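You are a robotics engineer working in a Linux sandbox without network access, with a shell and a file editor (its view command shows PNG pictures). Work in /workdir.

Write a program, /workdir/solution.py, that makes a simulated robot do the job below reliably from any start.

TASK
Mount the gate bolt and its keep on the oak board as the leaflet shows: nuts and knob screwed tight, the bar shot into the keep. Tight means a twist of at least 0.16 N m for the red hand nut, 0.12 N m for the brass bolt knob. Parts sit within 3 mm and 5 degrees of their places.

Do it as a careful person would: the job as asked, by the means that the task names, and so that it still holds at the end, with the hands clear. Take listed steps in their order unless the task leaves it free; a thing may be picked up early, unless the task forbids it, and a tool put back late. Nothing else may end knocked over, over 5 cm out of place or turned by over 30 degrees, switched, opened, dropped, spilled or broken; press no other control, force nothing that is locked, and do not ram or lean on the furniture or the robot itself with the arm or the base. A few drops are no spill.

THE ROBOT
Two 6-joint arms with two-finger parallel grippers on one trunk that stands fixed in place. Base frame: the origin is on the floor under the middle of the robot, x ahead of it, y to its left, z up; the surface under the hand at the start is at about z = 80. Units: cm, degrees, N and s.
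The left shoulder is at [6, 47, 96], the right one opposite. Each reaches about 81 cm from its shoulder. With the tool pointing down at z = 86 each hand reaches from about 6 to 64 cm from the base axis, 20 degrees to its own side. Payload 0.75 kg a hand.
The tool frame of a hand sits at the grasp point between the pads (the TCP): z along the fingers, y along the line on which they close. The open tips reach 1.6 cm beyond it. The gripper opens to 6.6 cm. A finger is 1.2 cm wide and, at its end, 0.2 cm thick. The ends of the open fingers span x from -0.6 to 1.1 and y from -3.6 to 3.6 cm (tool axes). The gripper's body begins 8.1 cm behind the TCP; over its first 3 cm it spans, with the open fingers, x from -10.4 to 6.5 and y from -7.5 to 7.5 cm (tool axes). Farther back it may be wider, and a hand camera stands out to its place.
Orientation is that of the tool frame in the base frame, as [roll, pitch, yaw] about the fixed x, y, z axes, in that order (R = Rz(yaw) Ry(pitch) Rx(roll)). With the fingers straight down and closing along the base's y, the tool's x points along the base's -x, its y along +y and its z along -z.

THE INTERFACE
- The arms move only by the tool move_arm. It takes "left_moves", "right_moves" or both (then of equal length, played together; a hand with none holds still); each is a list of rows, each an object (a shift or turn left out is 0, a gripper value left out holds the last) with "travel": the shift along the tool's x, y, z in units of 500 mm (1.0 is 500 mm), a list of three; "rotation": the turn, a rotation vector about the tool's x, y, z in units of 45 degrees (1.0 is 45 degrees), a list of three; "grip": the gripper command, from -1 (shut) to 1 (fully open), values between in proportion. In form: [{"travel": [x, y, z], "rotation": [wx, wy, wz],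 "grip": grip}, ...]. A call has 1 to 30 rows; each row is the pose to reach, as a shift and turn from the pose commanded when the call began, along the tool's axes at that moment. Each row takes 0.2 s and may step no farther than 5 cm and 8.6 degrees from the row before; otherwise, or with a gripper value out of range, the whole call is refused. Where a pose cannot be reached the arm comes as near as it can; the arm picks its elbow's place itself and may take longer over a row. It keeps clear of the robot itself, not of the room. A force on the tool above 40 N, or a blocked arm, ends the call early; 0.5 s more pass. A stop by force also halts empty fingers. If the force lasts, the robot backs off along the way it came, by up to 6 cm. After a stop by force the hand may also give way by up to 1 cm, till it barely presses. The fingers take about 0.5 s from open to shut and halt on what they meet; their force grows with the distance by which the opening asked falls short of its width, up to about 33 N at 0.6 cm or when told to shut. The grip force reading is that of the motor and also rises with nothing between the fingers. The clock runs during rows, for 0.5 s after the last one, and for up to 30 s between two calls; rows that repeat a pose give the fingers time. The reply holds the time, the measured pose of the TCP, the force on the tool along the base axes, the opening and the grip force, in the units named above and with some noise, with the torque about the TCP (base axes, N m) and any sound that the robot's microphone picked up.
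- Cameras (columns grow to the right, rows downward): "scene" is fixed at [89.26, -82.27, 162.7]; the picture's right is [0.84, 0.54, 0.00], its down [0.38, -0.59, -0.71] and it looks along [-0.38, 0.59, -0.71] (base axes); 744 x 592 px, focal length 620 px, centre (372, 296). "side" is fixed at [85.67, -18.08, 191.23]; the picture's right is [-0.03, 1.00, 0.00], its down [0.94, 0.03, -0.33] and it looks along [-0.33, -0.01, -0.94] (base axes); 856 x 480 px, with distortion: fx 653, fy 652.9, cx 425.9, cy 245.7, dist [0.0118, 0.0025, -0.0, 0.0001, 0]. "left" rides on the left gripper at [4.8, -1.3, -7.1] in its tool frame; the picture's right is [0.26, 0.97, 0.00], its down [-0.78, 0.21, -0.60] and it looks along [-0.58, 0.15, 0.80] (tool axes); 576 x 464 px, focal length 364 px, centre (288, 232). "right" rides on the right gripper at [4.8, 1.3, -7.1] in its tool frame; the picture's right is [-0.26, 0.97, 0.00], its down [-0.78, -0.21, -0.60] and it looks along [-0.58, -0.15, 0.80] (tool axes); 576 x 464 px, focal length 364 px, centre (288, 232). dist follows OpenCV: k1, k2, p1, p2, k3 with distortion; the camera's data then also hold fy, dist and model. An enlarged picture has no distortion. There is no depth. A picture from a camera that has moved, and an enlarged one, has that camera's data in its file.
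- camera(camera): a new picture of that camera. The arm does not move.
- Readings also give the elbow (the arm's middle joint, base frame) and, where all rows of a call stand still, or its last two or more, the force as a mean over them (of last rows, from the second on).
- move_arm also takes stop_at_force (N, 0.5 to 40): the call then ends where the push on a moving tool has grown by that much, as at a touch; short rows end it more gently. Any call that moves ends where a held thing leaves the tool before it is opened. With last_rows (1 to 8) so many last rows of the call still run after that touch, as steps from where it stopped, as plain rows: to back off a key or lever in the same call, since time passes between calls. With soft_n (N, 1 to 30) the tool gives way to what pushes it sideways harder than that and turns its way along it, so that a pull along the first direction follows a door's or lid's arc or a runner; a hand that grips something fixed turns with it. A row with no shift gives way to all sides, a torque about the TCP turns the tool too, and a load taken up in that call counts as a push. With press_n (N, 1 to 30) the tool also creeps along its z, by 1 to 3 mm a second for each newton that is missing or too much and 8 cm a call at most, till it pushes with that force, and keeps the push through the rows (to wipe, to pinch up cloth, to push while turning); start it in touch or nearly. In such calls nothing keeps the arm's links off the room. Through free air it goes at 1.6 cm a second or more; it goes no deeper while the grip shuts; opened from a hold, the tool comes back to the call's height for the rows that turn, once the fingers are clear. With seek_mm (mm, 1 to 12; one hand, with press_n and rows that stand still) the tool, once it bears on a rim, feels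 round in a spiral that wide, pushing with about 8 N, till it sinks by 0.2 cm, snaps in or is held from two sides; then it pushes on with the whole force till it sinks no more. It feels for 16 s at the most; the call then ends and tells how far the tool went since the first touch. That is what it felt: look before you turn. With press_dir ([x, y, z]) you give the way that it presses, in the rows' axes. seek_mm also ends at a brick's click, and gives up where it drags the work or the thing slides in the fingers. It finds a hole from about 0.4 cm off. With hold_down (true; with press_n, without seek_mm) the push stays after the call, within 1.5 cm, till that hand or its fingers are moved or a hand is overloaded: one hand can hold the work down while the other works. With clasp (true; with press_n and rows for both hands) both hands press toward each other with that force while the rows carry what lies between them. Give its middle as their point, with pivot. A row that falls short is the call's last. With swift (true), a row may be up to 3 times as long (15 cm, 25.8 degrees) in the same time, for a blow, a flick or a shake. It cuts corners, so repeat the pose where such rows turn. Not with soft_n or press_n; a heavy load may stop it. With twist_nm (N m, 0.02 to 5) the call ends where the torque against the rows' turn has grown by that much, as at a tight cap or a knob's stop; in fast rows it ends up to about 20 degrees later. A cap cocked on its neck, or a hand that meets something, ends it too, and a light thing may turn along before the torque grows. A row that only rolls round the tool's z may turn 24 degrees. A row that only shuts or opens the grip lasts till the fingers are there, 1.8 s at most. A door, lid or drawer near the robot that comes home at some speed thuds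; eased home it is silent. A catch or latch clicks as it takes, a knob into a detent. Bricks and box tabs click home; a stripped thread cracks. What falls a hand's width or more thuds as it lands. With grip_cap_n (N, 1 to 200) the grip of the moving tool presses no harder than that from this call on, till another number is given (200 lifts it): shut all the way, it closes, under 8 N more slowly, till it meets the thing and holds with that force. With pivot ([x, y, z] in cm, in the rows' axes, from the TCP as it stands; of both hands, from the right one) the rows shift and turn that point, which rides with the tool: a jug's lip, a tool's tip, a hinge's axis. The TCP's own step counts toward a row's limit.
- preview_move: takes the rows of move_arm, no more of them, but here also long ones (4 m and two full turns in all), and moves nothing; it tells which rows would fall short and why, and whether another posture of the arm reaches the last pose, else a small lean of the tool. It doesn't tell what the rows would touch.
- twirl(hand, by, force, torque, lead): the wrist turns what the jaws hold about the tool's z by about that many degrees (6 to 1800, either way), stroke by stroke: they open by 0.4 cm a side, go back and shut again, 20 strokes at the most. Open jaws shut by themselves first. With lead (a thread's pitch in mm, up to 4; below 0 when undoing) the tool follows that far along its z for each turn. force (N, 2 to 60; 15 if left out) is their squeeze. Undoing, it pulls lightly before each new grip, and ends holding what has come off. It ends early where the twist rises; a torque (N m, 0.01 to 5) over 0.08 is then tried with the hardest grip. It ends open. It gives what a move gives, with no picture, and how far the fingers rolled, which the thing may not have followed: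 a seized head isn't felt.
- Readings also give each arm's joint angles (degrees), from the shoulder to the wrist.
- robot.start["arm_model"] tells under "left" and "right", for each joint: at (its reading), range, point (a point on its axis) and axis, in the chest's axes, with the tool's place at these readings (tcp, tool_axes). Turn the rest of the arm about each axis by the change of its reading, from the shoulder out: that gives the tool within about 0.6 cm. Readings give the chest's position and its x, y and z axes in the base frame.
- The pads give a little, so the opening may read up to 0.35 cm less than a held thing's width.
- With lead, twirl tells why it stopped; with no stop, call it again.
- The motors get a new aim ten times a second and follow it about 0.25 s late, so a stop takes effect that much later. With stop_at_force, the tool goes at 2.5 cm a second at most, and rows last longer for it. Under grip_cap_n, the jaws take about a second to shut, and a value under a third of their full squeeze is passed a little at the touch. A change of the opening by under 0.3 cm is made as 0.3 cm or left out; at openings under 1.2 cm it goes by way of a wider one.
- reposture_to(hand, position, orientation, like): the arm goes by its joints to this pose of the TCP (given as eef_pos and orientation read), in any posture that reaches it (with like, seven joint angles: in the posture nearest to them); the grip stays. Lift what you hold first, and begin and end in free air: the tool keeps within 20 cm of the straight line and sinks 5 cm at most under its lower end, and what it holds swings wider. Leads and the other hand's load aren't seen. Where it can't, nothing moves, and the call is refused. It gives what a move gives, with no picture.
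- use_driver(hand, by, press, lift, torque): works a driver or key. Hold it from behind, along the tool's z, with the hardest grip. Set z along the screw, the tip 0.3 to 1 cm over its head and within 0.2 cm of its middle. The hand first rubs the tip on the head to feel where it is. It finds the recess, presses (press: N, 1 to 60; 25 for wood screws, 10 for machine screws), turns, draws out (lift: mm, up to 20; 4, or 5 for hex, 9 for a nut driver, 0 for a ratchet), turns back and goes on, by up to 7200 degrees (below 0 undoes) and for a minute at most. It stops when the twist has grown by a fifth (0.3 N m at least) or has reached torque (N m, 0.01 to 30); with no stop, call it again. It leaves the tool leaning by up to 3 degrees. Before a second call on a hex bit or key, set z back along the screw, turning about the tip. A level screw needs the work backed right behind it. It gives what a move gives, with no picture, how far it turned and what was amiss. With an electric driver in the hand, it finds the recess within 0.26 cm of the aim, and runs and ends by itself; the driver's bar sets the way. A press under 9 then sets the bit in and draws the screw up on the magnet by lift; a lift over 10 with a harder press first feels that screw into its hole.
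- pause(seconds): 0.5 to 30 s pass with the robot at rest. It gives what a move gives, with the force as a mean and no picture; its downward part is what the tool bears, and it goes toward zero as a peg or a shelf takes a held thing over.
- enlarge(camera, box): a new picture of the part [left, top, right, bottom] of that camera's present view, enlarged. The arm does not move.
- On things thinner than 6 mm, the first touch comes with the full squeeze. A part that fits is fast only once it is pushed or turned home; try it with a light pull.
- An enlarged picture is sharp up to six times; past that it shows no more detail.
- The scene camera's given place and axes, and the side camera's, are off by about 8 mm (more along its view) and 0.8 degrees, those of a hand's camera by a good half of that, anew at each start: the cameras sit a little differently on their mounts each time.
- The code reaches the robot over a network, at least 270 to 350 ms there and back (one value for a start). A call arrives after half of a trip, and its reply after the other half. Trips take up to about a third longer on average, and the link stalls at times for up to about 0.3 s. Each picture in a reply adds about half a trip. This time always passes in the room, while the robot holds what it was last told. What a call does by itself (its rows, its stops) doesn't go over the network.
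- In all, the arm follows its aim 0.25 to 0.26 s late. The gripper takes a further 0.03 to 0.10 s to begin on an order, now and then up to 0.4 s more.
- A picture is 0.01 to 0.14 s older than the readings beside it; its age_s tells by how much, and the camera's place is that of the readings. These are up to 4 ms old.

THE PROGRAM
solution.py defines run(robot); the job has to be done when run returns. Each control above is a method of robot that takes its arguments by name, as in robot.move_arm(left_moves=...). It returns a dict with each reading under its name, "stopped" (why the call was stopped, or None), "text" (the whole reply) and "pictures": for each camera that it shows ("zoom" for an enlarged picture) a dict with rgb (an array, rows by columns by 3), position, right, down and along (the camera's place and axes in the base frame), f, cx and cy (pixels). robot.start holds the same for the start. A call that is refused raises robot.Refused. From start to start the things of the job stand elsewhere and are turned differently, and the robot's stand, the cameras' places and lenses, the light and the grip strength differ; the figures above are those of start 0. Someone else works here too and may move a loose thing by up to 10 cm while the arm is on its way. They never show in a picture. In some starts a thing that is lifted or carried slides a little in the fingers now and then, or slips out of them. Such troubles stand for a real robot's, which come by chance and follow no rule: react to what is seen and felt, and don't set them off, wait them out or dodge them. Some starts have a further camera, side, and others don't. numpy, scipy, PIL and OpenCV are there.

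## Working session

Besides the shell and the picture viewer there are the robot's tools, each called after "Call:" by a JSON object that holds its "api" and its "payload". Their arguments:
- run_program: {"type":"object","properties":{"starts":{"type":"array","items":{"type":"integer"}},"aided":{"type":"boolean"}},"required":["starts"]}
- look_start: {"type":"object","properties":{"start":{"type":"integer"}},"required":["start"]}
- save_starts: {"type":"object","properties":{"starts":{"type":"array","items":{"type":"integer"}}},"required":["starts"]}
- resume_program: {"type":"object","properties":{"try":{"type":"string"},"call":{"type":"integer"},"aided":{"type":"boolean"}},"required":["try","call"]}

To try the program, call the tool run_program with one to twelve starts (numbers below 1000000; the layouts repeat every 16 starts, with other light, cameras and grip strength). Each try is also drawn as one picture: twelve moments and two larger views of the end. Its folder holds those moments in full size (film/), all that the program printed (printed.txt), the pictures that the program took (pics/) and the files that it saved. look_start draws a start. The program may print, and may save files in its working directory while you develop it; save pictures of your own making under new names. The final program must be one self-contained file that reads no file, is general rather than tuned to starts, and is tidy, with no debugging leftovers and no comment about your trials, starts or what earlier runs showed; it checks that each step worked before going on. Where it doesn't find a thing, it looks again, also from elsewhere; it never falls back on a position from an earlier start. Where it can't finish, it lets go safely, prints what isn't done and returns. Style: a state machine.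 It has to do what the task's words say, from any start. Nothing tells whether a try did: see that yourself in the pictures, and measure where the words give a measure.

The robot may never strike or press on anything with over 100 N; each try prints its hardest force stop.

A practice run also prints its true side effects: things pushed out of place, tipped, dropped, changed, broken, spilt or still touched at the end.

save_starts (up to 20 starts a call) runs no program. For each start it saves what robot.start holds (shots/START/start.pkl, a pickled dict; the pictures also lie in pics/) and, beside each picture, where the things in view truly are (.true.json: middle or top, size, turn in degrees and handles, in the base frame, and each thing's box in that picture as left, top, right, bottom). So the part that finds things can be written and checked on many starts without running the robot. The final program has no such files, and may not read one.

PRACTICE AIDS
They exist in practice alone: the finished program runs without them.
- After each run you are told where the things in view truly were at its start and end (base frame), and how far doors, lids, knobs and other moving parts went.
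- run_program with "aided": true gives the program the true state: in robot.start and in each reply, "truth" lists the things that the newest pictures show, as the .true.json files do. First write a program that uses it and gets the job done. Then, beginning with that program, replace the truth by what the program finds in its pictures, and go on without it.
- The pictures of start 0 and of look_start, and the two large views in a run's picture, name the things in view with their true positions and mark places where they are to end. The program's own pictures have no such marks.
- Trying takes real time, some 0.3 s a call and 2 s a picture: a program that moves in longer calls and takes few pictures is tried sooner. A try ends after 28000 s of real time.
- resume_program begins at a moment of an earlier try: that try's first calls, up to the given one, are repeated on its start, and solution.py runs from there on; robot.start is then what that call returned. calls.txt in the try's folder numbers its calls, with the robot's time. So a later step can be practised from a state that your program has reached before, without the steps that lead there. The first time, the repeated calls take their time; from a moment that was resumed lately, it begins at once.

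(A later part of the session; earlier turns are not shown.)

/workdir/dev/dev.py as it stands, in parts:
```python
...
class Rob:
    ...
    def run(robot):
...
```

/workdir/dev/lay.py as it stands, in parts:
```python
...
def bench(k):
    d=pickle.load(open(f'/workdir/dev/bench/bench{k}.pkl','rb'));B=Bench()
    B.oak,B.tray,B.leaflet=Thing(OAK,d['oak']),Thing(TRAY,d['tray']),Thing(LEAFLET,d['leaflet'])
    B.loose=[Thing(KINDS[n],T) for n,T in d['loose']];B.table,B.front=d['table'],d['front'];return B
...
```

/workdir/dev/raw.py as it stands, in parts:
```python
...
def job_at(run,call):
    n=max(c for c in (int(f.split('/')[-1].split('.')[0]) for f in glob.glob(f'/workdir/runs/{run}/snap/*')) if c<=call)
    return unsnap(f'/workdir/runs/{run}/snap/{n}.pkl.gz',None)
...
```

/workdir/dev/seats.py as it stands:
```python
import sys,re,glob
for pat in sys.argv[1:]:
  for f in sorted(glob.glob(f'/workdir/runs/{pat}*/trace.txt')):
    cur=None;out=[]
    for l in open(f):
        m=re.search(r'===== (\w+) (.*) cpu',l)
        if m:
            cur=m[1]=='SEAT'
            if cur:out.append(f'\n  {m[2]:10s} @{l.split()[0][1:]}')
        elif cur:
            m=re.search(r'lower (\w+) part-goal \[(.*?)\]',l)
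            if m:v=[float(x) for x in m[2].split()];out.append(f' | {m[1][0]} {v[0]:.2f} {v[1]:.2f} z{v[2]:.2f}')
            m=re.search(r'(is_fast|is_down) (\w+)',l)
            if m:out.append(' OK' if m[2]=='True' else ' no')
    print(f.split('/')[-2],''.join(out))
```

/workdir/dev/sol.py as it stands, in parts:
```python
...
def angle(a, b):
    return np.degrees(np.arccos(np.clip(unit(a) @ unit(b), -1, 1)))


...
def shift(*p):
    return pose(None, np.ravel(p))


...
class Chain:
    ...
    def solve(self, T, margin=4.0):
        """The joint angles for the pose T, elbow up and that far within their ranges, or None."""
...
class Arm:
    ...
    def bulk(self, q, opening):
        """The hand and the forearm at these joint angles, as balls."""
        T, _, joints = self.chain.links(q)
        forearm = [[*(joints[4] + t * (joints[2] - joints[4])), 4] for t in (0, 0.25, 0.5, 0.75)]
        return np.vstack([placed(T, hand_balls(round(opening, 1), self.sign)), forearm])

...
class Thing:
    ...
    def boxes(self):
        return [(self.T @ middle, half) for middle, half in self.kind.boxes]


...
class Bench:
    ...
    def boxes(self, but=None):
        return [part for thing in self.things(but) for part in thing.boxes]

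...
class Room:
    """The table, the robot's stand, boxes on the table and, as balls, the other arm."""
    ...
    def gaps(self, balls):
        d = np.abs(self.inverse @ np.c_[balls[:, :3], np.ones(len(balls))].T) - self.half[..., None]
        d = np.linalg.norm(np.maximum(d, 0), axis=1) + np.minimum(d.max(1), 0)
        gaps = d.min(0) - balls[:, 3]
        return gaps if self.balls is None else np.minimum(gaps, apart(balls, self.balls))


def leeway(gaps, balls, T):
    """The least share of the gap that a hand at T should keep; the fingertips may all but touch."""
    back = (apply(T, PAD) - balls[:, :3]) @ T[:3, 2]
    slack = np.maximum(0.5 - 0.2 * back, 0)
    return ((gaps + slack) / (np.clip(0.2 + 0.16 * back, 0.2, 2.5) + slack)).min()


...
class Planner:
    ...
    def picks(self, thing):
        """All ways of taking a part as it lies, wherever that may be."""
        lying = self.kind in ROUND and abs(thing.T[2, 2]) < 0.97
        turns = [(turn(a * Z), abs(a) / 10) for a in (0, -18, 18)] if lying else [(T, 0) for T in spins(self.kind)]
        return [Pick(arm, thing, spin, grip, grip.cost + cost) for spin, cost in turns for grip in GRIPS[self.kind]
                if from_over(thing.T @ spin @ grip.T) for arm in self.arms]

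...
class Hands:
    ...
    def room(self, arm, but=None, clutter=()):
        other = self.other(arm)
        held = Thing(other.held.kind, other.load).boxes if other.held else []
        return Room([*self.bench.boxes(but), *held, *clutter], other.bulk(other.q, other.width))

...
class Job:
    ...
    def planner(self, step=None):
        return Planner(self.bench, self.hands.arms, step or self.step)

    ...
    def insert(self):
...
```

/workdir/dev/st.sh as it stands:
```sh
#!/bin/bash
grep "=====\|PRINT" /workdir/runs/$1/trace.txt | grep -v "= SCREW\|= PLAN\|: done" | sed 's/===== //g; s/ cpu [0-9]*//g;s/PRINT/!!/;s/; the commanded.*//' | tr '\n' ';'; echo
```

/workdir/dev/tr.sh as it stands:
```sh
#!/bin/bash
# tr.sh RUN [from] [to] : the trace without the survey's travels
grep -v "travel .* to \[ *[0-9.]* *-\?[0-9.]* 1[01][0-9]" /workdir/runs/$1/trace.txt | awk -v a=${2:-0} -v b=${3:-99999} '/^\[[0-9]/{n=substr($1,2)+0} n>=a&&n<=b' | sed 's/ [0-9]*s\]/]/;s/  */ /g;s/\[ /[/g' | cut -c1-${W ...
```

```bash
cd /workdir; dev/st.sh 037_start49 | tr ';' '\n' | sed -n '/bar/p' | tr '\n' ';'; echo; dev/tr.sh 037_start49 520 745 | grep -v "^\[[0-9]*\] settle\|sight_held" | cut -c1-190 | head -90
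```

```text
[525 1070s] PICK bar;[540 1094s] INSERT bar;[541 1096s] !! bar, insert: the right arm stopped in row 3 (right hand): the held thing left the tool;[541 1096s] RECOVER bar;[545 1102s] SURVEY bar;[587 1173s] PICK bar;[600 1218s] INSERT bar;[625 1267s] SHOOT bar;[656 1315s] SHOOT bar;[668 1336s] SHOOT bar;[682 1358s] SHOOT bar;[694 1377s] SHOOT bar;[710 1402s] SHOOT bar;[722 1421s] SHOOT bar;[738 1447s] SHOOT bar;[738 1447s] !! bar, shoot: the bar does not go home;[738 1447s] RECOVER bar;[742 1456s] SURVEY bar;[783 1526s] SHOOT bar;[797 1572s] SHOOT bar;[809 1591s] SHOOT bar;
[525] PRINT nut 3: done
[525] ===== PLAN nut 3 cpu 86
[525] fetch right mount cost 3.7 thing [27.09 12.22 82.37] z[-0. -0.01 1. ] yaw89.9 spot None
[525] ===== PICK bar cpu 86
[526] travel right to [27.08 8.65 89.39] lean 21 miss [0.26 0.03 0.55] q [67. 41. 63. 10. 58. -27.]
[527] identify bar share 0.80 d[-0.02 -0.15 0.12] [-0.08 1.23 -0.15]
[538] close_in miss [0.04 -0.01 -0.04 0.43 -0.18 0.1 ] w1.26
[538] grasp share 0.79 d[-0.25 0.02 0.06] [-0.06 -0.71 0.08] w1.26
[540] ===== INSERT bar cpu 86
[541] STOP stopped in row 3 (right hand): the held thing left the tool; the commanded pose is now the measured one
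[541] travel right to [41.24 -17.73 91.93] lean 19 miss [12.28 -25.85 3.57] q [65. 43. 59. 6. 62. -12.]
[541] PRINT bar, insert: the right arm stopped in row 3 (right hand): the held thing left the tool; the commanded pose is now the measured one
[541] ===== RECOVER bar cpu 86
[545] ===== SURVEY bar cpu 86
[587] measure_joints [483, 636] [array([-0.69, -0.63, 1.24, 0.73, 1.27, -2.11]), array([-0.52, -0.58, 0.99, 2.38, -0.51, 0.04])]
[587] survey missed [] oak [35.04 -27.39 83.4 ] z[0.01 -0. 1. ] yaw-86.6 
 bar [26.69 12.35 82.38] z[0. -0. 1.] yaw100.5 
 knob [25.89 -18.24 80.81] z[0.25 0.97 0.04] yaw75.4
[587] ===== PLAN bar cpu 111
[587] fetch right mount cost 4.3 thing [26.69 12.35 82.38] z[0. -0. 1.] yaw100.5 spot None
[587] ===== PICK bar cpu 111
[588] travel right to [27.33 8.9 89.43] lean 20 miss [0.04 0.35 1.27] q [65. 43. 59. 13. 63. -40.]
[589] identify bar share 0.86 d[-0.35 0.21 0.16] [-0. 0.43 0.1 ]
[598] close_in miss [0.05 -0.07 0.21 -0.02 -0.16 -0.02] w1.26
[598] grasp share 0.76 d[0.08 0.02 -0.1 ] [0.06 -0.37 0.02] w1.26
[600] ===== INSERT bar cpu 111
[602] travel right to [41.47 -17.41 91.71] lean 19 miss [0.11 -0.17 -0.23] q [46. 33. 71. -13. 89. 134.]
[604] sight_oak share 0.72 d[0.08 0.03 -0.07] [1.28 0.01 0.34] [35.09 -27.46 83.36] z[-0.01 -0. 1. ] yaw-86.2
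[609] align_scene share 0.68 d[-0.11 -0.14 -0.02] [-0.01 0.01 -0.12] [0.1, 0.12, 0.13, 0.15, 0.16, 0.2, 0.21, 0.21, 0.68]
[611] watch_bar share 0.68 d[-1.2 -0. -0.03] [-0.01 0.01 0.02] | share 0.82 d[0.01 0.13 0. ] [-0. -0. -0.04] [0.82, 0.43, 0.82] rel [-17.23 0.06 0.96] z[-0. 0. 1.] yaw0.1
[615] watch_bar share 0.67 d[-1.2 0. -0.02] [-0.01 0.01 -0.02] | share 0.85 d[0. 0.01 0. ] [-0. -0. -0.49] [0.85, 0.82, 0.82] rel [-15.48 0.07 1. ] z[0. 0. 1.] yaw-0.5
[615] feed None gate -16.50 x -15.48
[617] watch_bar share 0.67 d[-1.2 -0. -0.02] [-0.01 0.01 0.02] | share 0.65 d[-0.02 -0.04 -0.01] [-0. 0. 0.02] [0.65, 0.6, 0.6] rel [-13.49 0.03 1.02] z[0. -0. 1.] yaw-0.
[619] watch_bar share 0.68 d[-1.2 -0. -0.02] [-0.01 0.01 0.02] | share 0.66 d[-0.01 -0. 0. ] [-0. -0. 0.03] [0.66, 0.35, 0.64] rel [-11.46 -0.01 1.15] z[0.01 -0. 1. ] yaw
[621] watch_bar share 0.69 d[-0.01 0.01 -0.02] [-0.01 0.01 -0.07] | share 0.67 d[-0.02 0.1 -0. ] [-0. -0. 0.09] [0.67, 0.32, 0.66] rel [-9.47 -0.01 1.17] z[0.01 0. 1. ] y
[623] watch_bar share 0.69 d[-1.2 0.01 -0.02] [-0.01 0.01 -0.1 ] | share 0.65 d[-0.01 -0.3 0. ] [-0. -0. -0.07] [0.65, 0.33, 0.65] rel [-7.4 -0. 1.16] z[0.02 0. 1. ] yaw0
[625] ===== SHOOT bar cpu 118
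[627] travel right to [33.84 -12.84 89.2 ] lean 0 miss [0.08 0.01 -0.05] q [51. 22. 93. -0. 65. 137.]
[629] sight_oak share 0.63 d[0.08 0.1 -0. ] [0.11 0.2 -0.47] [35.04 -27.55 83.35] z[-0. -0. 1.] yaw-86.3
[629] refit bar share 0.82 d[-0.21 0.03 0.37] [-0.03 0.69 0.35] [-7.61 0.03 1.32] z[0.01 0. 1. ] yaw0.3
[635] close_in miss [-0.04 0. 0.03 0.01 -0.12 0.48] w1.26
[636] align_scene share 0.62 d[-0.09 -0.13 -0.02] [-0.01 0.01 0.61] [0.09, 0.1, 0.13, 0.13, 0.14, 0.16, 0.2, 0.2, 0.62]
[638] watch_bar share 0.64 d[-1.2 -0. -0.02] [-0.01 0.01 0.01] | share 0.59 d[0.02 0.12 0.01] [-0. -0. -0.68] [0.59, 0.24, 0.53] rel [-7.48 0.01 1.04] z[0.02 0. 1. ] yaw-
[644] watch_bar share 0.66 d[-1.15 0.02 -0.01] [-0.01 0.01 -0.1 ] | share 0.46 d[0. 0.06 0. ] [-0. -0. -0.41] [0.46, 0.21, 0.46] rel [-5.66 -0.01 0.99] z[0.02 0. 1. ] yaw
[644] feed None gate -6.50 x -5.66
[646] watch_bar share 0.54 d[-0. 0.03 -0.01] [-0. 0. -0.24] | share 0.47 d[-0.02 0.05 -0.01] [-0. -0. 0.2] [0.47, 0.37, 0.45] rel [-3.46 -0. 1. ] z[0.02 -0. 1. ] yaw-0.0
[650] watch_bar share 0.49 d[-1.18 -0.02 -0.01] [-0. 0.01 0.22] | share 0.53 d[0. 0.02 0. ] [-0. 0. -0.14] [0.53, 0.32, 0.49] rel [-1.73 -0.05 1.07] z[0.01 0. 1. ] yaw-0.
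[650] feed None gate -2.80 x -1.73
[652] watch_bar share 0.50 d[-1.2 -0. -0.01] [0. 0.01 0.02] | share 0.51 d[0.03 0.2 0.01] [-0. 0. -0.33] [0.51, 0.39, 0.47] rel [-1.42 -0.08 1.07] z[0.01 0. 1. ] yaw-0.9
[656] sight_oak share 0.66 d[-0.04 -0.1 -0.02] [-0.07 -0.1 -1.73] [34.98 -27.59 83.33] z[-0. -0. 1.] yaw-86.8
[656] refit bar share 0.72 d[0.29 0. -0.02] [-0. 0. -0.] [-1.14 0. 0.93] z[0. 0. 1.] yaw-0.0
[656] ===== SHOOT bar cpu 126
[658] travel right to [34.39 -17.11 89.08] lean 0 miss [-0.1 0.22 0.18] q [46. 17. 101. 0. 62. 133.]
[660] sight_oak share 0.64 d[0.04 0.06 0.01] [0.22 0.13 0.17] [35.04 -27.64 83.33] z[-0. -0. 1.] yaw-86.7
[660] refit bar share 0.72 d[-0.17 0.02 0.04] [0. 0. -0.07] [-1.3 0.02 0.99] z[0. -0. 1.] yaw-0.1
[668] sight_oak share 0.65 d[-0.02 -0.03 0.03] [0.15 -0.04 -0.02] [35.01 -27.63 83.36] z[-0. -0. 1.] yaw-86.7
[668] refit bar share 0.73 d[-0.05 0.02 0.03] [0. 0. -0.04] [-0.39 0.02 0.98] z[0. -0. 1.] yaw-0.0
[668] ===== SHOOT bar cpu 130
[670] travel right to [34.46 -17.9 89.15] lean 0 miss [-0.09 0.11 -0.01] q [45. 16. 102. 0. 62. 132.]
[672] sight_oak share 0.66 d[-0.02 -0. 0.01] [-0. 0.04 -0. ] [35. -27.61 83.36] z[-0. -0. 1.] yaw-86.7
[672] refit bar share 0.75 d[-0. 0.03 0.04] [0. 0. -0.03] [-0.39 0.03 0.99] z[0. -0. 1.] yaw-0.0
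[682] sight_oak share 0.65 d[-0. 0. -0.] [0.18 0.04 0.02] [35. -27.61 83.36] z[-0. -0. 1.] yaw-86.7
[682] refit bar share 0.75 d[-0.09 0.01 0.04] [0. 0. 0.14] [-0.35 0.01 0.99] z[0. -0. 1.] yaw0.1
[682] ===== SHOOT bar cpu 133
[684] travel right to [34.42 -17.92 89.17] lean 0 miss [-0.01 0.14 0.02] q [46. 16. 102. -0. 62. 132.]
[686] sight_oak share 0.65 d[0. 0.02 0.02] [0.15 0.03 0.06] [35.02 -27.62 83.37] z[-0. -0. 1.] yaw-86.7
[686] refit bar share 0.73 d[-0. 0.02 0.04] [0. 0. 0.15] [-0.35 0.02 0.99] z[0. -0. 1.] yaw0.1
[694] sight_oak share 0.66 d[-0. 0.01 -0.01] [0.15 0.03 0.03] [35.02 -27.62 83.36] z[-0. -0. 1.] yaw-86.7
[694] refit bar share 0.76 d[-0.05 0.02 0.04] [0. 0. -0.01] [-0.24 0.02 0.99] z[0. -0. 1.] yaw-0.0
[694] ===== SHOOT bar cpu 137
[696] travel right to [34.48 -18.04 89.17] lean 0 miss [-0.05 0. -0.12] q [46. 16. 102. -0. 62. 132.]
[698] sight_oak share 0.64 d[-0. -0.04 0.01] [-0.03 -0.01 -0.02] [34.98 -27.62 83.37] z[-0. -0. 1.] yaw-86.7
[698] refit bar share 0.74 d[-0. 0.03 0.04] [0. 0. 0.01] [-0.24 0.03 0.99] z[0. -0. 1.] yaw0.0
[710] sight_oak share 0.65 d[-0.01 0.02 -0.01] [0.01 0.01 0. ] [35.01 -27.61 83.36] z[-0. -0. 1.] yaw-86.7
[710] refit bar share 0.76 d[-0.05 0.01 0.04] [0. 0. 0.2] [-0.23 0.01 0.99] z[0. -0. 1.] yaw0.2
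[710] ===== SHOOT bar cpu 140
[712] travel right to [34.42 -18.04 89.17] lean 0 miss [-0.06 0.02 -0.06] q [45. 16. 102. 0. 62. 132.]
[714] sight_oak share 0.65 d[-0.01 -0.02 -0.01] [0.01 0.02 0.01] [34.99 -27.61 83.35] z[-0. -0. 1.] yaw-86.7
[714] refit bar share 0.74 d[-0. 0.01 0.04] [0. 0. 0.17] [-0.23 0.01 0.99] z[0. -0. 1.] yaw0.2
[722] sight_oak share 0.64 d[0.01 0.03 0. ] [0.21 0.03 0.03] [35.02 -27.62 83.35] z[-0. -0. 1.] yaw-86.7
[722] refit bar share 0.75 d[-0.06 0.01 0.04] [0. 0. 0.28] [-0.21 0.01 0.99] z[0. -0. 1.] yaw0.3
[722] ===== SHOOT bar cpu 144
[724] travel right to [34.42 -18.07 89.17] lean 0 miss [-0.01 0.05 0.15] q [45. 16. 102. 0. 61. 132.]
[726] sight_oak share 0.64 d[-0.02 -0.01 -0. ] [0.14 0.03 0.03] [35.01 -27.61 83.35] z[-0. -0. 1.] yaw-86.7
[726] refit bar share 0.75 d[-0. 0.01 0.04] [0. 0. 0.32] [-0.21 0.01 0.99] z[0. -0. 1.] yaw0.3
[738] sight_oak share 0.65 d[0.02 0. 0.02] [0.17 0.04 0.03] [35.01 -27.64 83.37] z[-0. -0. 1.] yaw-86.7
[738] refit bar share 0.75 d[-0.05 0.01 0.04] [0. 0. 0.27] [-0.21 0.01 0.99] z[0. -0. 1.] yaw0.3
[738] ===== SHOOT bar cpu 148
[738] PRINT bar, shoot: the bar does not go home
[738] ===== RECOVER bar cpu 148
```

```bash
cd /workdir; grep -c "= SLIDE" runs/03[67]*/trace.txt; for s in 49 54 58; do grep -A14 "= INSPECT" runs/037_start$s/trace.txt | grep "=====\|knob\|settle\|close" | cut -c1-150; done; dev/st.sh 037_start51 | tr ';' '\n' | sed -n '/bar/p' | tr '\n' ';'; echo; dev/tr.sh 037_start51 700 1000 | grep -v "^\[[0-9]*\] settle\|sight_held\|sight_oak\|travel" | sed 's/share \([0-9.]*\) d\[[^]]*\] \[[^]]*\]/s\1/g' | cut -c1-150 | head -90
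```

```text
runs/036_start32/trace.txt:0
runs/037_start49/trace.txt:1
runs/037_start50/trace.txt:0
runs/037_start51/trace.txt:0
runs/037_start52/trace.txt:0
runs/037_start54/trace.txt:2
runs/037_start56/trace.txt:0
runs/037_start57/trace.txt:0
runs/037_start58/trace.txt:1
[1054 2141s] ===== INSPECT knob cpu 259
[1058 2149s] refit knob share 0.57 d[ 0.06 -0.03  0.12] [ 0.57 -0.05 -0.  ] [ 0.78 -0.03  1.02] z[-0.   -0.01  1.  ] yaw-0.0
[1058 2149s] ===== SLIDE knob cpu 262
[1062 2156s] refit knob share 0.65 d[-0.01 -0.04  0.07] [-0.05  0.2   0.  ] [ 0.77 -0.06  1.08] z[ 0.   -0.01  1.  ] yaw0.0
[1063 2161s] settle 0.025 miss [ 0.02  0.01  0.08 -0.05 -0.04  0.03]
[1070 2172s] ===== INSPECT knob cpu 264
[1074 2176s] refit knob share 0.58 d[0.02 0.03 0.01] [ 0.33  0.18 -0.  ] [ 0.01 -0.04  1.1 ] z[ 0.01 -0.01  1.  ] yaw0.0
[879 1800s] ===== INSPECT knob cpu 151
[883 1808s] refit knob share 0.52 d[ 0.06 -0.02  0.13] [ 0.25  0.24 -0.  ] [ 0.27 -0.02  1.03] z[ 0. -0.  1.] yaw0.0
[883 1808s] ===== SLIDE knob cpu 155
[887 1816s] refit knob share 0.65 d[-0.01 -0.    0.07] [ 0.91  0.4  -0.  ] [ 0.26 -0.02  1.09] z[ 0.01 -0.02  1.  ] yaw0.0
[888 1821s] settle 0.056 miss [ 0.04 -0.04 -0.01  0.07 -0.12  0.12]
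[897 1836s] ===== INSPECT knob cpu 157
[901 1840s] refit knob share 0.56 d[0.15 0.06 0.03] [ 0.15 -0.12  0.  ] [0.14 0.03 1.12] z[ 0.01 -0.02  1.  ] yaw0.0
[901 1840s] ===== SLIDE knob cpu 161
[905 1848s] refit knob share 0.65 d[-0.03 -0.01 -0.  ] [ 0.08  0.11 -0.  ] [0.11 0.02 1.12] z[ 0.01 -0.02  1.  ] yaw0.0
[906 1853s] settle 0.075 miss [-0.04 -0.06 -0.03  0.07 -0.04  0.35]
[914 1867s] ===== INSPECT knob cpu 163
[918 1870s] refit knob share 0.58 d[0.06 0.   0.03] [ 0.01 -0.04 -0.  ] [0.03 0.03 1.15] z[ 0.01 -0.02  1.  ] yaw0.0
[971 2117s] ===== INSPECT knob cpu 224
[975 2125s] refit knob share 0.69 d[ 0.16 -0.05  0.16] [ 0.67 -0.06 -0.  ] [ 0.75 -0.05  1.06] z[-0.   -0.01  1.  ] yaw-0.0
[975 2125s] ===== SLIDE knob cpu 227
[979 2133s] refit knob share 0.68 d[-0.02 -0.    0.03] [ 0.16  0.5  -0.  ] [ 0.72 -0.06  1.09] z[ 0.01 -0.01  1.  ] yaw0.0
[983 2143s] settle 0.090 miss [ 0.09  0.02  0.07  0.36  0.12 -0.08]
[991 2157s] ===== INSPECT knob cpu 229
[995 2160s] refit knob share 0.69 d[-0.03 -0.04  0.03] [ 0.13  0.38 -0.  ] [-0.05 -0.09  1.12] z[ 0.01 -0.02  1.  ] yaw0.0
[729 1439s] PICK bar;[741 1461s] RELAY bar;[747 1472s] PICK bar;[763 1501s] INSERT bar;[797 1566s] SHOOT bar;[836 1633s] !! bar, shoot: the bar does not go into the guide;[836 1633s] RECOVER bar;[840 1639s] SURVEY bar;[881 1712s] SHOOT bar;[918 1794s] SHOOT bar;[932 1819s] SHOOT bar;[945 1841s] SHOOT bar;[961 1867s] SHOOT bar;[976 1892s] SHOOT bar;[992 1919s] SHOOT bar;[992 1919s] !! bar, shoot: the bar does not go home;[992 1919s] RECOVER bar;[996 1928s] SURVEY bar;[1037 1998s] SHOOT bar;[1053 2048s] SHOOT bar;[1066 2070s] SHOOT bar;[1079 2092s] SHOOT bar;[1095 2118s] SHOOT bar;[1111 2145s] SHOOT bar;
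[701] close_in miss [0.1 0.02 -0.09 0.14 0.46 -0.06] w2.26
[702] wind False 50 twist 0.089 q5 -8
[702] ===== SCREW nut 3 cpu 117
[706] refit nut 3 s0.73 [6.83 -2.03 0.48] z[0.01 -0.01 1. ] yaw-0.0
[709] close_in miss [0.02 0.03 -0.08 0.43 0.64 -0.46] w2.3
[710] wind False 50 twist 0.067 q5 -8
[710] ===== SCREW nut 3 cpu 118
[714] refit nut 3 s0.72 [6.84 -2.04 0.5 ] z[0. -0.01 1. ] yaw-0.0
[717] close_in miss [0.05 -0.04 -0.15 0.15 0.46 -0.02] w2.26
[718] wind True 50 twist 0.148 q5 -9
[718] ===== TIGHTEN nut 3 cpu 120
[722] refit nut 3 s0.72 [6.84 -2.04 0.46] z[0. -0.01 1. ] yaw-0.0
[725] close_in miss [-0.02 0.03 -0.1 0.23 0.31 -0.06] w2.26
[729] PRINT nut 3: done
[729] ===== PLAN nut 3 cpu 122
[729] fetch left mount cost 5.2 thing [31.89 12.61 82.21] z[-0.01 0.01 1. ] yaw89.5 spot [33. 0. 82.4]
[729] ===== PICK bar cpu 122
[732] identify bar s0.88
[739] close_in miss [-0.03 -0.01 -0. -0.15 -0.02 0.01] w1.25
[739] grasp s0.75 w1.25
[741] ===== RELAY bar cpu 122
[747] ===== PLAN bar cpu 122
[747] fetch right mount cost 0.7 thing [33.11 -0.13 82.53] z[-0. 0. 1.] yaw89.6 spot None
[747] ===== PICK bar cpu 122
[750] identify bar s0.77
[761] close_in miss [-0.22 -0.04 -0.21 -0.22 0.1 0.08] w1.25
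[761] grasp s0.66 w1.25
[763] ===== INSERT bar cpu 123
[771] align_scene s0.66 [0.08, 0.1, 0.13, 0.19, 0.21, 0.24, 0.66, 0.66, 0.66]
[773] watch_bar s0.66 | s0.63 [0.63, 0.4, 0.61] rel [-17.17 0.16 0.95] z[0. 0.01 1. ] yaw0.3
[779] watch_bar s0.66 | s0.72 [0.7, 0.72, 0.7] rel [-16.54 -0.32 1.28] z[0.01 -0.01 1. ] yaw1.
[781] watch_bar s0.66 | s0.68 [0.66, 0.68, 0.62] rel [-17. 0.12 1.11] z[0. -0. 1.] yaw-0.2
[787] watch_bar s0.66 | s0.77 [0.76, 0.77, 0.71] rel [-15.58 0.01 1.12] z[0. -0. 1.] yaw-0.1
[787] feed None gate -16.50 x -15.58
[789] watch_bar s0.66 | s0.72 [0.72, 0.26, 0.64] rel [-13.74 0.05 1.12] z[0. -0. 1.] yaw-0.4
[791] watch_bar s0.66 | s0.81 [0.81, 0.23, 0.72] rel [-11.66 0.02 1.2 ] z[0.01 -0.01 1. ] yaw
[793] watch_bar s0.65 | s0.72 [0.72, 0.21, 0.65] rel [-9.68 0. 1.24] z[0.01 -0. 1. ] yaw-0.1
[795] watch_bar s0.66 | s0.67 [0.67, 0.3, 0.6] rel [-7.84 -0. 1.23] z[0.01 -0. 1. ] yaw0.0
[797] ===== SHOOT bar cpu 131
[801] refit bar s0.75 [-7.93 0.02 1.18] z[0. 0. 1.] yaw0.4
[806] close_in miss [-0.08 0.02 0.04 0.11 -0.17 0.17] w1.25
[807] align_scene s0.66 [0.1, 0.11, 0.12, 0.14, 0.15, 0.18, 0.25, 0.27, 0.66]
[809] watch_bar s0.66 | s0.72 [0.72, 0.3, 0.63] rel [-7.34 0.01 1.05] z[0.02 -0. 1. ] yaw-0.9
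[815] watch_bar s0.66 | s0.79 [0.79, 0.31, 0.72] rel [-5.95 -0. 1.04] z[0.01 0. 1. ] yaw-0.2
[817] watch_bar s0.66 | s0.81 [0.81, 0.8, 0.73] rel [-6.16 -0.01 1.03] z[0.02 0. 1. ] yaw-
[823] watch_bar s0.64 | s0.83 [0.83, 0.82, 0.73] rel [-6.16 -0.01 0.97] z[0.03 -0. 1. ] y
[825] watch_bar s0.66 | s0.76 [0.76, 0.74, 0.15] rel [-6.58 0.01 1. ] z[0.02 -0. 1. ] yaw1.3
[827] watch_bar s0.64 | s0.75 [0.75, 0.72, 0.14] rel [-6.61 0.01 1.04] z[0.03 -0. 1. ] yaw1.1
[829] watch_bar s0.66 | s0.76 [0.76, 0.32, 0.68] rel [-6.78 0. 1.02] z[0.02 -0. 1. ] yaw0.5
[835] watch_bar s0.64 | s0.79 [0.79, 0.31, 0.72] rel [-6.34 -0.01 1. ] z[0.03 -0. 1. ] yaw-1.
[836] feed FAIL gate -6.50 x -7.79
[836] PRINT bar, shoot: the bar does not go into the guide
[836] ===== RECOVER bar cpu 139
[840] ===== SURVEY bar cpu 139
[881] measure_joints [233, 371] [array([-1.32, -0.21, 0.01, 2.06, 3.45, 2.17]), array([0.01, -0.53, 1.02, 1.33, -0.86, 0.65])]
[881] survey missed [] oak [41.57 -25.55 83.56] z[-0. 0. 1.] yaw-81.7 
 knob [44.91 7.96 81.04] z[0.87 -0.49 -0.02] yaw150.7
[881] ===== PLAN bar cpu 161
[881] ===== SHOOT bar cpu 161
[885] refit bar s0.59 [-7.73 0.06 1.18] z[0. 0. 1.] yaw0.4
[898] close_in miss [0.03 -0.04 0.32 1.4 -1.07 0.04] w1.25
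[899] align_scene s0.66 [0.11, 0.11, 0.13, 0.14, 0.17, 0.17, 0.23, 0.66, 0.66]
[901] watch_bar s0.66 | s0.74 [0.74, 0.72, 0.69] rel [-7.63 0. 0.98] z[0.02 -0. 1. ] yaw-0.1
[907] watch_bar s0.66 | s0.79 [0.79, 0.77, 0.7] rel [-5.66 -0.02 0.99] z[0.01 0. 1. ] yaw
[907] feed None gate -6.50 x -5.66
[909] watch_bar s0.65 | s0.75 [0.75, 0.65, 0.63] rel [-3.59 -0.01 0.94] z[0.02 0. 1. ] yaw-0.
[912] watch_bar s0.67 | s0.81 [0.81, 0.26, 0.68] rel [-2.03 -0.03 0.98] z[0.01 0. 1. ] yaw-
[912] feed None gate -2.80 x -2.03
[914] watch_bar s0.67 | s0.83 [0.83, 0.78, 0.69] rel [-1.87 -0.04 0.97] z[0.02 0. 1. ] yaw-
[918] refit bar s0.63 [-1.79 0. 0.95] z[-0. 0. 1.] yaw-0.3
[918] ===== SHOOT bar cpu 169
[922] refit bar s0.66 [-1.77 -0. 0.95] z[-0. 0. 1.] yaw-0.1
[932] refit bar s0.73 [-0.58 -0.01 0.96] z[0. 0. 1.] yaw-0.1
[932] ===== SHOOT bar cpu 173
[936] refit bar s0.72 [-0.59 -0. 0.97] z[0. -0. 1.] yaw-0.1
[945] refit bar s0.72 [-0.41 0.01 0.97] z[0. -0. 1.] yaw-0.1
[945] ===== SHOOT bar cpu 177
[949] refit bar s0.71 [-0.4 0.01 0.96] z[0. -0. 1.] yaw-0.1
[961] refit bar s0.73 [-0.36 0. 0.97] z[0. -0. 1.] yaw-0.0
[961] ===== SHOOT bar cpu 181
[965] refit bar s0.72 [-0.35 0.01 0.97] z[0. -0. 1.] yaw-0.0
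[976] refit bar s0.74 [-0.25 -0.01 0.97] z[0. 0. 1.] yaw0.1
[976] ===== SHOOT bar cpu 184
[980] refit bar s0.71 [-0.25 -0.01 0.96] z[0. 0. 1.] yaw0.1
[992] refit bar s0.72 [-0.23 -0.01 0.96] z[0. 0. 1.] yaw0.1
[992] ===== SHOOT bar cpu 188
[992] PRINT bar, shoot: the bar does not go home
[992] ===== RECOVER bar cpu 188
[996] ===== SURVEY bar cpu 188
```

```bash
cd /workdir; dev/st.sh 037_start52; dev/tr.sh 037_start52 0 140 | grep -v "settle\|measure_j" | cut -c1-170 | head -30;  dev/st.sh 037_start57 | tr ';' '\n' | tail -22 | head -12 | tr '\n' ';'; dev/tr.sh 037_start57 555 625 | grep -v "settle" | cut -c1-170 | head -30; ls runs/037_start52 runs/037_start52/film
```

```text
[0 0s] CALIBRATE bolt plate;[48 74s] PICK bolt plate;[50 105s] !! bolt plate, pick: the bolt plate is not where it was;[50 105s] RECOVER bolt plate;[54 112s] SURVEY bolt plate;[95 183s] !! bolt plate, plan: the bolt plate is out of reach;[95 183s] RECOVER bolt plate;[99 213s] SURVEY bolt plate;[139 278s] !! bolt plate, plan: the bolt plate is out of reach;
[0] ===== CALIBRATE bolt plate cpu 0
[48] survey missed [] oak [45.32 -30.36 83.67] z[-0.01 0. 1. ] yaw-90.1 
 bolt plate [55.02 12.52 80.27] z[0.09 -0.01 1. ] yaw69.0 
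 keep [55.17 -19.18 79.89] z[-0. 0. 1.] yaw94.4 
 nut [45.79 -1.46 80.61] z[0. 0. 1.] yaw0.0 
 nut [54.4 -0.87 79.9 ] z[0. 0. 1.] yaw-0.0 
 nut [31.54 -7.93 79.89] z[0. -0. 1.] yaw-0.0 
 bar [30.93 8.94 80.08] z[-1. -0.07 -0. ] yaw94.1 
 knob [33.63 -15.87 80.93] z[-0.32 0.94 0.1 ] yaw108.5
[48] ===== PLAN bolt plate cpu 26
[48] fetch left carry cost 9.1 thing [55.02 12.52 80.27] z[0.09 -0.01 1. ] yaw69.0 spot [39. -4. 81.75]
[48] ===== PICK bolt plate cpu 28
[49] travel left to [56.31 18.3 88.48] lean 13 miss [0.32 0.13 1.47] q [26. 47. 54. 11. 73. -88.]
[50] identify bolt plate share 0.05 d[-0.91 0.02 -0.42] [7.33 1.31 -6.12]
[50] PRINT bolt plate, pick: the bolt plate is not where it was
[50] ===== RECOVER bolt plate cpu 28
[54] ===== SURVEY bolt plate cpu 28
[95] survey missed [] oak [45.54 -30.5 83.45] z[-0.01 0. 1. ] yaw-89.8 
 bolt plate [62.06 6.9 79.95] z[0.01 -0.01 1. ] yaw82.0 
 keep [55.34 -19.14 79.76] z[-0.01 0.02 1. ] yaw94.6 
 nut [45.92 -1.46 80.51] z[0. 0. 1.] yaw0.0 
 nut [54.27 -0.87 80. ] z[0. 0. 1.] yaw0.0 
 nut [31.75 -7.93 79.74] z[0. 0. 1.] yaw0.0 
 bar [30.87 8.91 80.58] z[-1. -0.07 -0. ] yaw94.1 
 knob [33.9 -15.8 80.82] z[-0.42 0.91 0.07] yaw114.9
[95] ===== PLAN bolt plate cpu 53
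[95] fetch None
[95] PRINT bolt plate, plan: the bolt plate is out of reach
[95] ===== RECOVER bolt plate cpu 53
[99] ===== SURVEY bolt plate cpu 53
[228 446s] TIGHTEN nut 1;[266 515s] TIGHTEN nut 1;[277 532s] PICK nut 2;[290 559s] RELAY nut 2;[297 572s] PICK nut 2;[312 602s] SEAT nut 2;[356 711s] TIGHTEN nut 2;[410 822s] TIGHTEN nut 2;[420 837s] PICK nut 3;[434 866s] RELAY nut 3;[441 881s] PICK nut 3;[453 904s] SEAT nut 3;[562] PRINT nut 3: done
[562] ===== PLAN nut 3 cpu 86
[562] fetch left give cost 12.2 thing [21.55 30.57 81.14] z[0.95 0.31 0. ] yaw107.8 spot None
[562] ===== PICK bar cpu 91
[565] travel left to [22.71 26.95 88.48] lean 10 miss [-0.15 -0.09 0.09] q [52. -1. 128. -4. 62. -18.]
[566] identify bar share 0.94 d[0.11 0.29 0.07] [-0.02 0.24 0.76]
[574] close_in miss [-0.12 0.02 -0.01 -0.01 0.08 0.16] w1.27
[574] grasp share 0.91 d[-0.12 -0.09 0.01] [-0.04 0.06 1.35] w1.27
[575] STOP stopped in row 7 (left hand): the held thing left the tool; the commanded pose is now the measured one
[575] PRINT bar, pick: the left arm stopped in row 7 (left hand): the held thing left the tool; the commanded pose is now the measured one
[575] ===== RECOVER bar cpu 92
[579] ===== SURVEY bar cpu 92
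[621] measure_joints [419, 553] [array([0.83, 0.49, -0.66, -0.97, -1.76, -1.68]), array([0.34, 0.17, -0.64, -3.12, 0.95, 0.7 ])]
[621] survey missed [] oak [33.67 -16.17 83.52] z[0. -0. 1.] yaw-84.8 
 bar [19.81 29.76 80.95] z[0.98 0.19 -0. ] yaw101.1 
 knob [25.38 8.84 81.06] z[-1. -0.06 -0.02] yaw3.4
[621] ===== PLAN bar cpu 115
[621] fetch None
[621] PRINT bar, plan: the bar is out of reach
[621] ===== RECOVER bar cpu 115
[625] ===== SURVEY bar cpu 115
runs/037_start52:
calls.txt
film
film.png
lead.txt
moves.txt
ov
pics
printed.txt
snap
solution.py
trace.txt

runs/037_start52/film:
00_0s.png
01_18s.png
02_31s.png
03_49s.png
04_68s.png
05_105s.png
06_126s.png
07_143s.png
08_173s.png
09_220s.png
10_247s.png
11_279s.png
```

```bash
cd /workdir; python - <<'E'
import cv2,numpy as np,glob
a=cv2.imread('runs/037_start52/film/09_220s.png');b=cv2.imread(sorted(glob.glob('runs/037_start57/film/*'))[-1])
print(a.shape);cv2.imwrite('/tmp/a.png',np.hstack([a,b]))
E
python - <<'E'
import sys;sys.path.insert(0,'/workdir/dev')
from raw import *
for run,call in(('037_start52',95),('037_start57',621)):
    j=job_at(run,call);pl=j.planner();th=[t for t in j.bench.loose if t.kind is j.step.kind][0];room=Room(j.bench.boxes(th))
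    print(run,j.bench.front,[ (a.side,a.chain.shoulder,round(a.chain.length,1),a.chain.wrist,a.chain.low,a.chain.high) for a in j.hands.arms])
    out=[]
    for p in pl.picks(th):
        T=th.T@p.T;a=p.arm
        w=T[:3,:3]@a.chain.wrist+T[:3,3];sp=a.chain.length-np.linalg.norm(w-a.chain.shoulder)
        js=[a.chain.solve(A,m) for A,m in((T,7),(T@shift(0,0,-6),3),(shift(0,0,3)@T,3))]
        sh=None
        if js[0] is not None:
            b=a.bulk(js[0],p.grip.opening);sh=leeway(room.gaps(b),b,T)
        out.append((-sp if run[-1]=='2' else -(sh or -9),a.side,p.grip.use,round(angle(T[:3,2],-Z)),round(sp,1),[q is not None for q in js],sh and round(sh,2),js[0]))
    for o in sorted(out,key=lambda o:o[0])[:8]:print(o[1:])
E
```

```text
(400, 640, 3)
037_start52 29.5 [('right', array([  5.98, -47.01,  96.01]), np.float64(60.6), array([ -0.01,   0.  , -19.98]), array([-175., -104.,    2., -175., -105., -175.]), array([175.,  70., 178., 175., 126., 175.])), ('left', array([ 6.  , 46.99, 96.01]), np.float64(60.6), array([ -0.01,   0.  , -19.97]), array([-175., -104.,    2., -175., -105., -175.]), array([175.,  70., 178., 175., 126., 175.]))]
('left', 'carry', 37, np.float64(1.1), [False, True, True], None, None)
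('left', 'carry', 37, np.float64(1.0), [False, True, True], None, None)
('left', 'carry', 30, np.float64(0.7), [False, True, True], None, None)
('left', 'carry', 30, np.float64(0.5), [False, True, True], None, None)
('left', 'carry', 23, np.float64(0.0), [False, True, False], None, None)
('left', 'carry', 23, np.float64(-0.2), [False, True, False], None, None)
('left', 'carry', 15, np.float64(-1.2), [False, False, False], None, None)
('left', 'carry', 15, np.float64(-1.4), [False, False, False], None, None)
037_start57 19.5 [('right', array([  5.99, -46.99,  96.02]), np.float64(60.6), array([ -0.  ,  -0.  , -19.97]), array([-175., -104.,    2., -175., -105., -175.]), array([175.,  70., 178., 175., 126., 175.])), ('left', array([ 6.01, 47.01, 96.02]), np.float64(60.6), array([ -0.  ,   0.01, -19.97]), array([-175., -104.,    2., -175., -105., -175.]), array([175.,  70., 178., 175., 126., 175.]))]
('left', 'carry', 12, np.float64(32.3), [True, True, True], np.float64(-0.16), array([ 46.66,   5.58, 135.62,  15.52,  45.22, -44.  ]))
('left', 'carry', 12, np.float64(32.3), [True, True, True], np.float64(-0.16), array([ 46.66,   5.58, 135.62,  15.52,  45.22, -44.  ]))
('left', 'carry', 22, np.float64(26.2), [True, True, True], np.float64(-0.19), array([ 53.74,  16.05, 122.2 ,   2.71,  63.7 , -29.15]))
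('left', 'carry', 22, np.float64(26.2), [True, True, True], np.float64(-0.19), array([ 53.74,  16.05, 122.2 ,   2.71,  63.7 , -29.15]))
('left', 'carry', 34, np.float64(22.4), [True, True, True], np.float64(-0.26), array([ 57.45,  24.66, 113.05,  -2.09,  76.75, -24.22]))
('left', 'carry', 34, np.float64(22.4), [True, True, True], np.float64(-0.26), array([ 57.45,  24.66, 113.05,  -2.09,  76.75, -24.22]))
('left', 'carry', 25, np.float64(38.5), [True, True, True], np.float64(-0.62), array([ 36.74,  -0.6 , 148.47,  46.76,  32.41, -80.35]))
('left', 'carry', 25, np.float64(38.5), [True, True, True], np.float64(-0.62), array([ 36.74,  -0.6 , 148.47,  46.76,  32.41, -80.35]))
```

View /tmp/a.png

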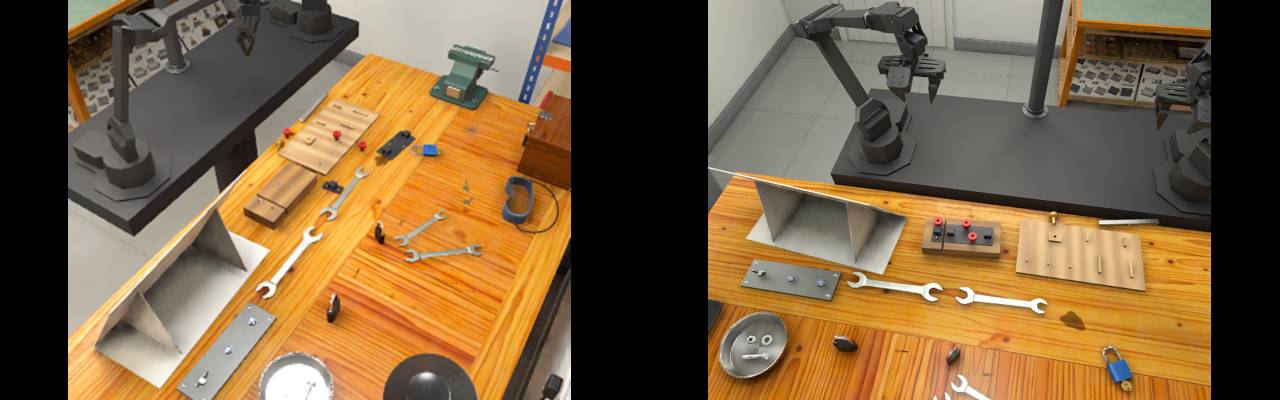

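```bash
cd /workdir; python dev/seats.py 037; for s in 50 56; do dev/st.sh 037_start$s | tr ';' '\n' | grep '!!'; done
```

```text
037_start49 
  bolt plate @83 | T -0.03 0.02 z0.57 OK
  keep       @113 | T -0.03 0.01 z0.42 OK
  nut 1      @145 | T 0.08 0.04 z0.72 OK
  nut 2      @250 | F 0.22 -0.09 z0.99 no | T 0.03 0.06 z0.75 OK
  nut 3      @375 | T 0.20 0.02 z0.64 OK
  knob       @969 | F -0.07 -0.02 z0.79 OK
037_start50 
  bolt plate @60 | T -0.01 0.02 z0.16 OK
  keep       @110 | T -0.09 -0.03 z0.49 OK
  nut 1      @160 | T -0.04 0.01 z0.70 OK
  nut 2      @330 | T -0.06 0.05 z0.62 OK
  nut 3      @447 | F -0.08 0.23 z0.91 no | T -0.02 0.05 z0.64 OK
  knob       @847 | T -0.49 -0.12 z0.62 no | T -0.25 0.13 z0.44
037_start51 
  bolt plate @83 | T 0.03 0.02 z0.48 OK
  keep       @114 | T -0.02 -0.10 z0.33 OK
  nut 1      @163 | F 0.06 0.24 z0.93 no | T -0.03 0.03 z0.68 OK
  nut 2      @312 | T -0.00 -0.01 z0.59 OK
  nut 3      @426 | T 0.10 -0.06 z0.74 OK
  knob       @1163 | T 0.28 -0.34 z0.29 no | T -1.03 -1.04 z-0.81 OK
037_start52 
037_start54 
  bolt plate @76 | T -0.13 -0.05 z0.52 OK
  keep       @113 | T -0.05 0.05 z0.52 OK
  nut 1      @163 | T -0.06 -0.08 z0.60 OK
  nut 2      @364 | T -0.09 -0.01 z0.54 OK
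  nut 3      @487 | T -0.05 -0.11 z0.62 OK
  knob       @764 | F 0.41 -0.00 z0.75 no | F -0.04 0.03 z0.74 OK
037_start56 
  bolt plate @83 | T 0.03 0.05 z0.68 OK
  keep       @119 | T 0.02 0.09 z0.61 OK
  nut 1      @175 | T -0.02 0.10 z0.70 OK
  nut 2      @280 | T -0.05 0.12 z0.67 OK
  nut 3      @400 | F 0.26 -0.03 z1.04 no | F 0.20 -0.16 z1.04 no | F 0.22 -0.07 z1.06 no | F 0.14 -0.06 z1.14 no | F 0.17 0.14 z1.15 no | F 0.11 -0.01 z0.83 OK
037_start57 
  bolt plate @58 | T 0.02 -0.10 z0.73 OK
  keep       @90 | T -0.03 0.05 z0.50 OK
  nut 1      @140 | T -0.10 0.06 z0.70 OK
  nut 2      @312 | T -0.08 -0.06 z0.62 OK
  nut 3      @453 | T -0.08 -0.11 z0.60 OK
037_start58 
  bolt plate @84
  bolt plate @146 | T -0.06 -0.03 z0.51 OK
  keep       @230 | T -0.07 0.00 z0.47 OK
  nut 1      @288 | T 0.04 -0.03 z0.67 OK
  nut 2      @405 | T -0.03 -0.01 z0.67 OK
  nut 3      @527 | T -0.10 -0.19 z0.62 OK
  knob       @884 | F -0.02 -0.14 z0.75 OK
[616 1272s] !! nut 3, tighten: the oak board is not where it was
[884 1803s] !! knob, seat: the right arm cannot reach that far
[934 1893s] !! knob, plan: the knob is not found
[979 2017s] !! knob, pick: the knob is not where it was
[539 1127s] !! nut 3, screw: the oak board is not where it was
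[603 1274s] !! nut 3, screw: the oak board is not where it was
[667 1421s] !! nut 3, screw: the oak board is not where it was
```

```bash
cd /workdir; cat dev/knobfit.py | head -60; dev/tr.sh 037_start50 845 940 | grep -v "sight_marks" | cut -c1-175; tail -5 runs/037_start50/printed.txt
```

```text
import sys;sys.path.insert(0,'/workdir/dev')
from raw import *
D=[]
for s,cs in {49:[934,954,956,969,975,982],50:[831,833,847,853,862,873],51:[1142,1144,1163],54:[729,749,751,764,770,779,790],58:[811,867,869,884,890,898]}.items():
    run=f'037_start{s}'
    for c in cs:
        job=job_at(run,c);v=raw(run,c,job);a=job.arm
        if a.held is None:continue
        pose_view(v,a);v.T=a.mount;D.append([f'{s} {c}',v,gripped(KNOB,a.held.T),a.grip.use])
for s in (49,54,58):
    run=f'037_start{s}';cs=[int(l.split()[0][1:]) for l in open(f'/workdir/runs/{run}/trace.txt') if 'refit knob' in l]
    for c in cs[1::3]:
        job=job_at(run,cs[-1]);v=raw(run,c,job);a=job.arm;pose_view(v,a);T=job.bench.on_oak('knob').T@shift(0,0,0.3)
        T,_=fit([(KNOB.shape,v)],T,(1,1,.5,.1,.1,.01),(0.8,)+CLOSE_SPANS);D.append([f'{s} {c}',v,T,'on'])
def mk(p):
    s=Shape(0.15);zb,zt,r1,z1,r2,z2,zc,rb,rt=p
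    s.lathe((0,0),[(0.2,0),(0.3,0.12),(0.3,0.7),(0.55,0.7),(0.55,zc),(rb,zb),(rt,zt),(r1,z1),(r2,z2),(0.5,4.74),(0.05,4.8)],ANY)
    R=np.array(s.rows);R[R[:,2]>zt+0.01,13]=1;R[abs(R[:,2]-zt)<0.005,13]=0;s.rows=R
    return s
def score(p,keep=False):
    s=mk(p);t=[]
    for d in D:
        on=d[3]=='on'
        T,sh=fit([(s,d[1])],d[2],(.3,.3,.3,.3,.3,.01) if on else (0.4,0.08,0.3,0.4,6,0.4),CLOSE_SPANS[1:] if keep else CLOSE_SPANS[3:],frame=np.eye(4) if on else inv(d[2])@shift(PAD));t.append(sh)
        if keep:d[2]=T
    return np.mean(t)
if __name__=='__main__':
    p=np.array([3.4,4.3,1.15,4.47,0.9,4.63,3.0,1.24,1.24]);print(score(p,True))
    for step in (0.06,0.04,0.025,0.015,0.025):
        best=score(p,True);best=score(p)
        for i in range(len(p)-1):
            for sg in(1,-1):
                while True:
                    q=p.copy();q[i]+=sg*step;sc=score(q)
                    if sc>best+2e-4:p,best=q,sc
                    else:break
        print(step,best,p.round(3).tolist(),flush=True)
    score(p,True)
    for d in D:
        if d[3]=='mount':print(d[0],d[3],d[2][:3,3],round(angle_about(Y,Z,-d[2][:3,2]),1),round(angle_about(X,Z,-d[2][:3,2]),1))
    sheet([label(overlay(d[1],[(mk(p),d[2])],edge_points,size=390),d[0]) for d in [D[i] for i in(3,9,10,11,20,26,-1,-4)]])
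[847] sight_held share 0.77 d[-0.22 0.13 -0.04] [0.95 1.29 -0. ] w2.38 nominal [0.6 0.05 5.03]
[847] ===== SEAT knob cpu 161
[849] travel right to [39.82 -10.3 92.73] lean 2 miss [-0.01 -0.02 -0.04] q [47. 32. 69. 1. 81. -160.]
[851] sight_oak share 0.68 d[-0.06 -0.05 -0.22] [1.24 0.53 0.6 ] [42.32 -9.01 83.57] z[-0.03 -0.01 1. ] yaw-104.0
[851] refit bar share 0.82 d[0.15 -0. 0.02] [-0. -0. -0.07] [-0.02 0.08 1. ] z[-0. 0. 1.] yaw-0.2
[853] sight_held share 0.76 d[0. -0. 0.01] [0.01 -0.22 0.01] w2.38 nominal [0.6 0.05 5.02]
[860] settle 0.025 miss [-0.01 -0.02 -0.2 -0.19 0.13 -0.14]
[862] sight_held share 0.64 d[0.42 -0.26 -0.05] [-3.5 -6.03 0.08] w2.38 nominal [0.12 -0.05 5.08]
[862] lower True part-goal [-0.49 -0.12 0.62 -2.15 6.51 -0.03] entry 0.72
[867] sight_move [-0. 0.01 -0.02] of [0.04 -0.17 0.75] shares [0.59, 0.59, 0.59]
[867] is_fast False
[869] travel right to [39.43 -10.51 92.49] lean 7 miss [0.04 0.1 -0.03] q [49. 26. 80. -4. 68. -158.]
[871] sight_oak share 0.58 d[0. -0.06 -0.1 ] [-0.13 -0.8 0.28] [42.16 -9.01 83.54] z[-0. -0. 1.] yaw-103.4
[871] refit bar share 0.75 d[0.21 -0.02 0.01] [-0. -0. -0.4] [0.19 0.06 1.01] z[-0. 0. 1.] yaw-0.6
[873] sight_held share 0.65 d[0.52 -0.3 0.1 ] [-5.32 -8.33 -0.13] w2.38 nominal [-0.46 -0.16 4.93]
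[880] settle 0.033 miss [-0.02 0.03 -0.26 0.01 0.24 -0.08]
[882] sight_held share 0.69 d[0.16 -0.16 0.12] [-3.02 -2.49 -0.17] w2.38 nominal [-0.63 -0.25 4.76]
[884] sight_held share 0.72 d[-0.06 -0.12 0.02] [-1.82 0.82 0.04] w2.35 nominal [-0.61 -0.38 4.73]
[884] lower True part-goal [-0.25 0.13 0.44 1.81 0.75 -0.02] entry 0.72
[884] wind FAIL 322 twist -0.028 q5 -150
[884] PRINT knob, seat: the right arm cannot reach that far
[884] ===== RECOVER knob cpu 169
[888] travel right to [49.31 -17.38 87.7 ] lean 19 miss [-0.02 -0.1 -0.01] q [42. 39. 69. -20. 73. -101.]
[889] sight_held share 0.58 d[-0.18 -0.02 -0.02] [0.01 2.69 0.31] w2.35 nominal [-0.46 -0.46 4.79]
[893] ===== SURVEY knob cpu 170
[934] measure_joints [308, 352] [array([0.26, -0.36, 0.48, -2.13, 0.92, -1.41]), array([0.92, -0.29, 0.43, -3.41, -0.07, -2.18])]
[934] survey missed ['knob'] oak [42.56 -9.27 83.6 ] z[-0.01 -0. 1. ] yaw-104.2 
[934] ===== PLAN knob cpu 192
[934] fetch None
[934] PRINT knob, plan: the knob is not found
[934] ===== RECOVER knob cpu 193
[938] ===== SURVEY knob cpu 193
[616] nut 3, tighten: the oak board is not where it was
[884] knob, seat: the right arm cannot reach that far
[934] knob, plan: the knob is not found
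[979] knob, pick: the knob is not where it was
end 2017s todo 1 cpu 217 rss 313
```

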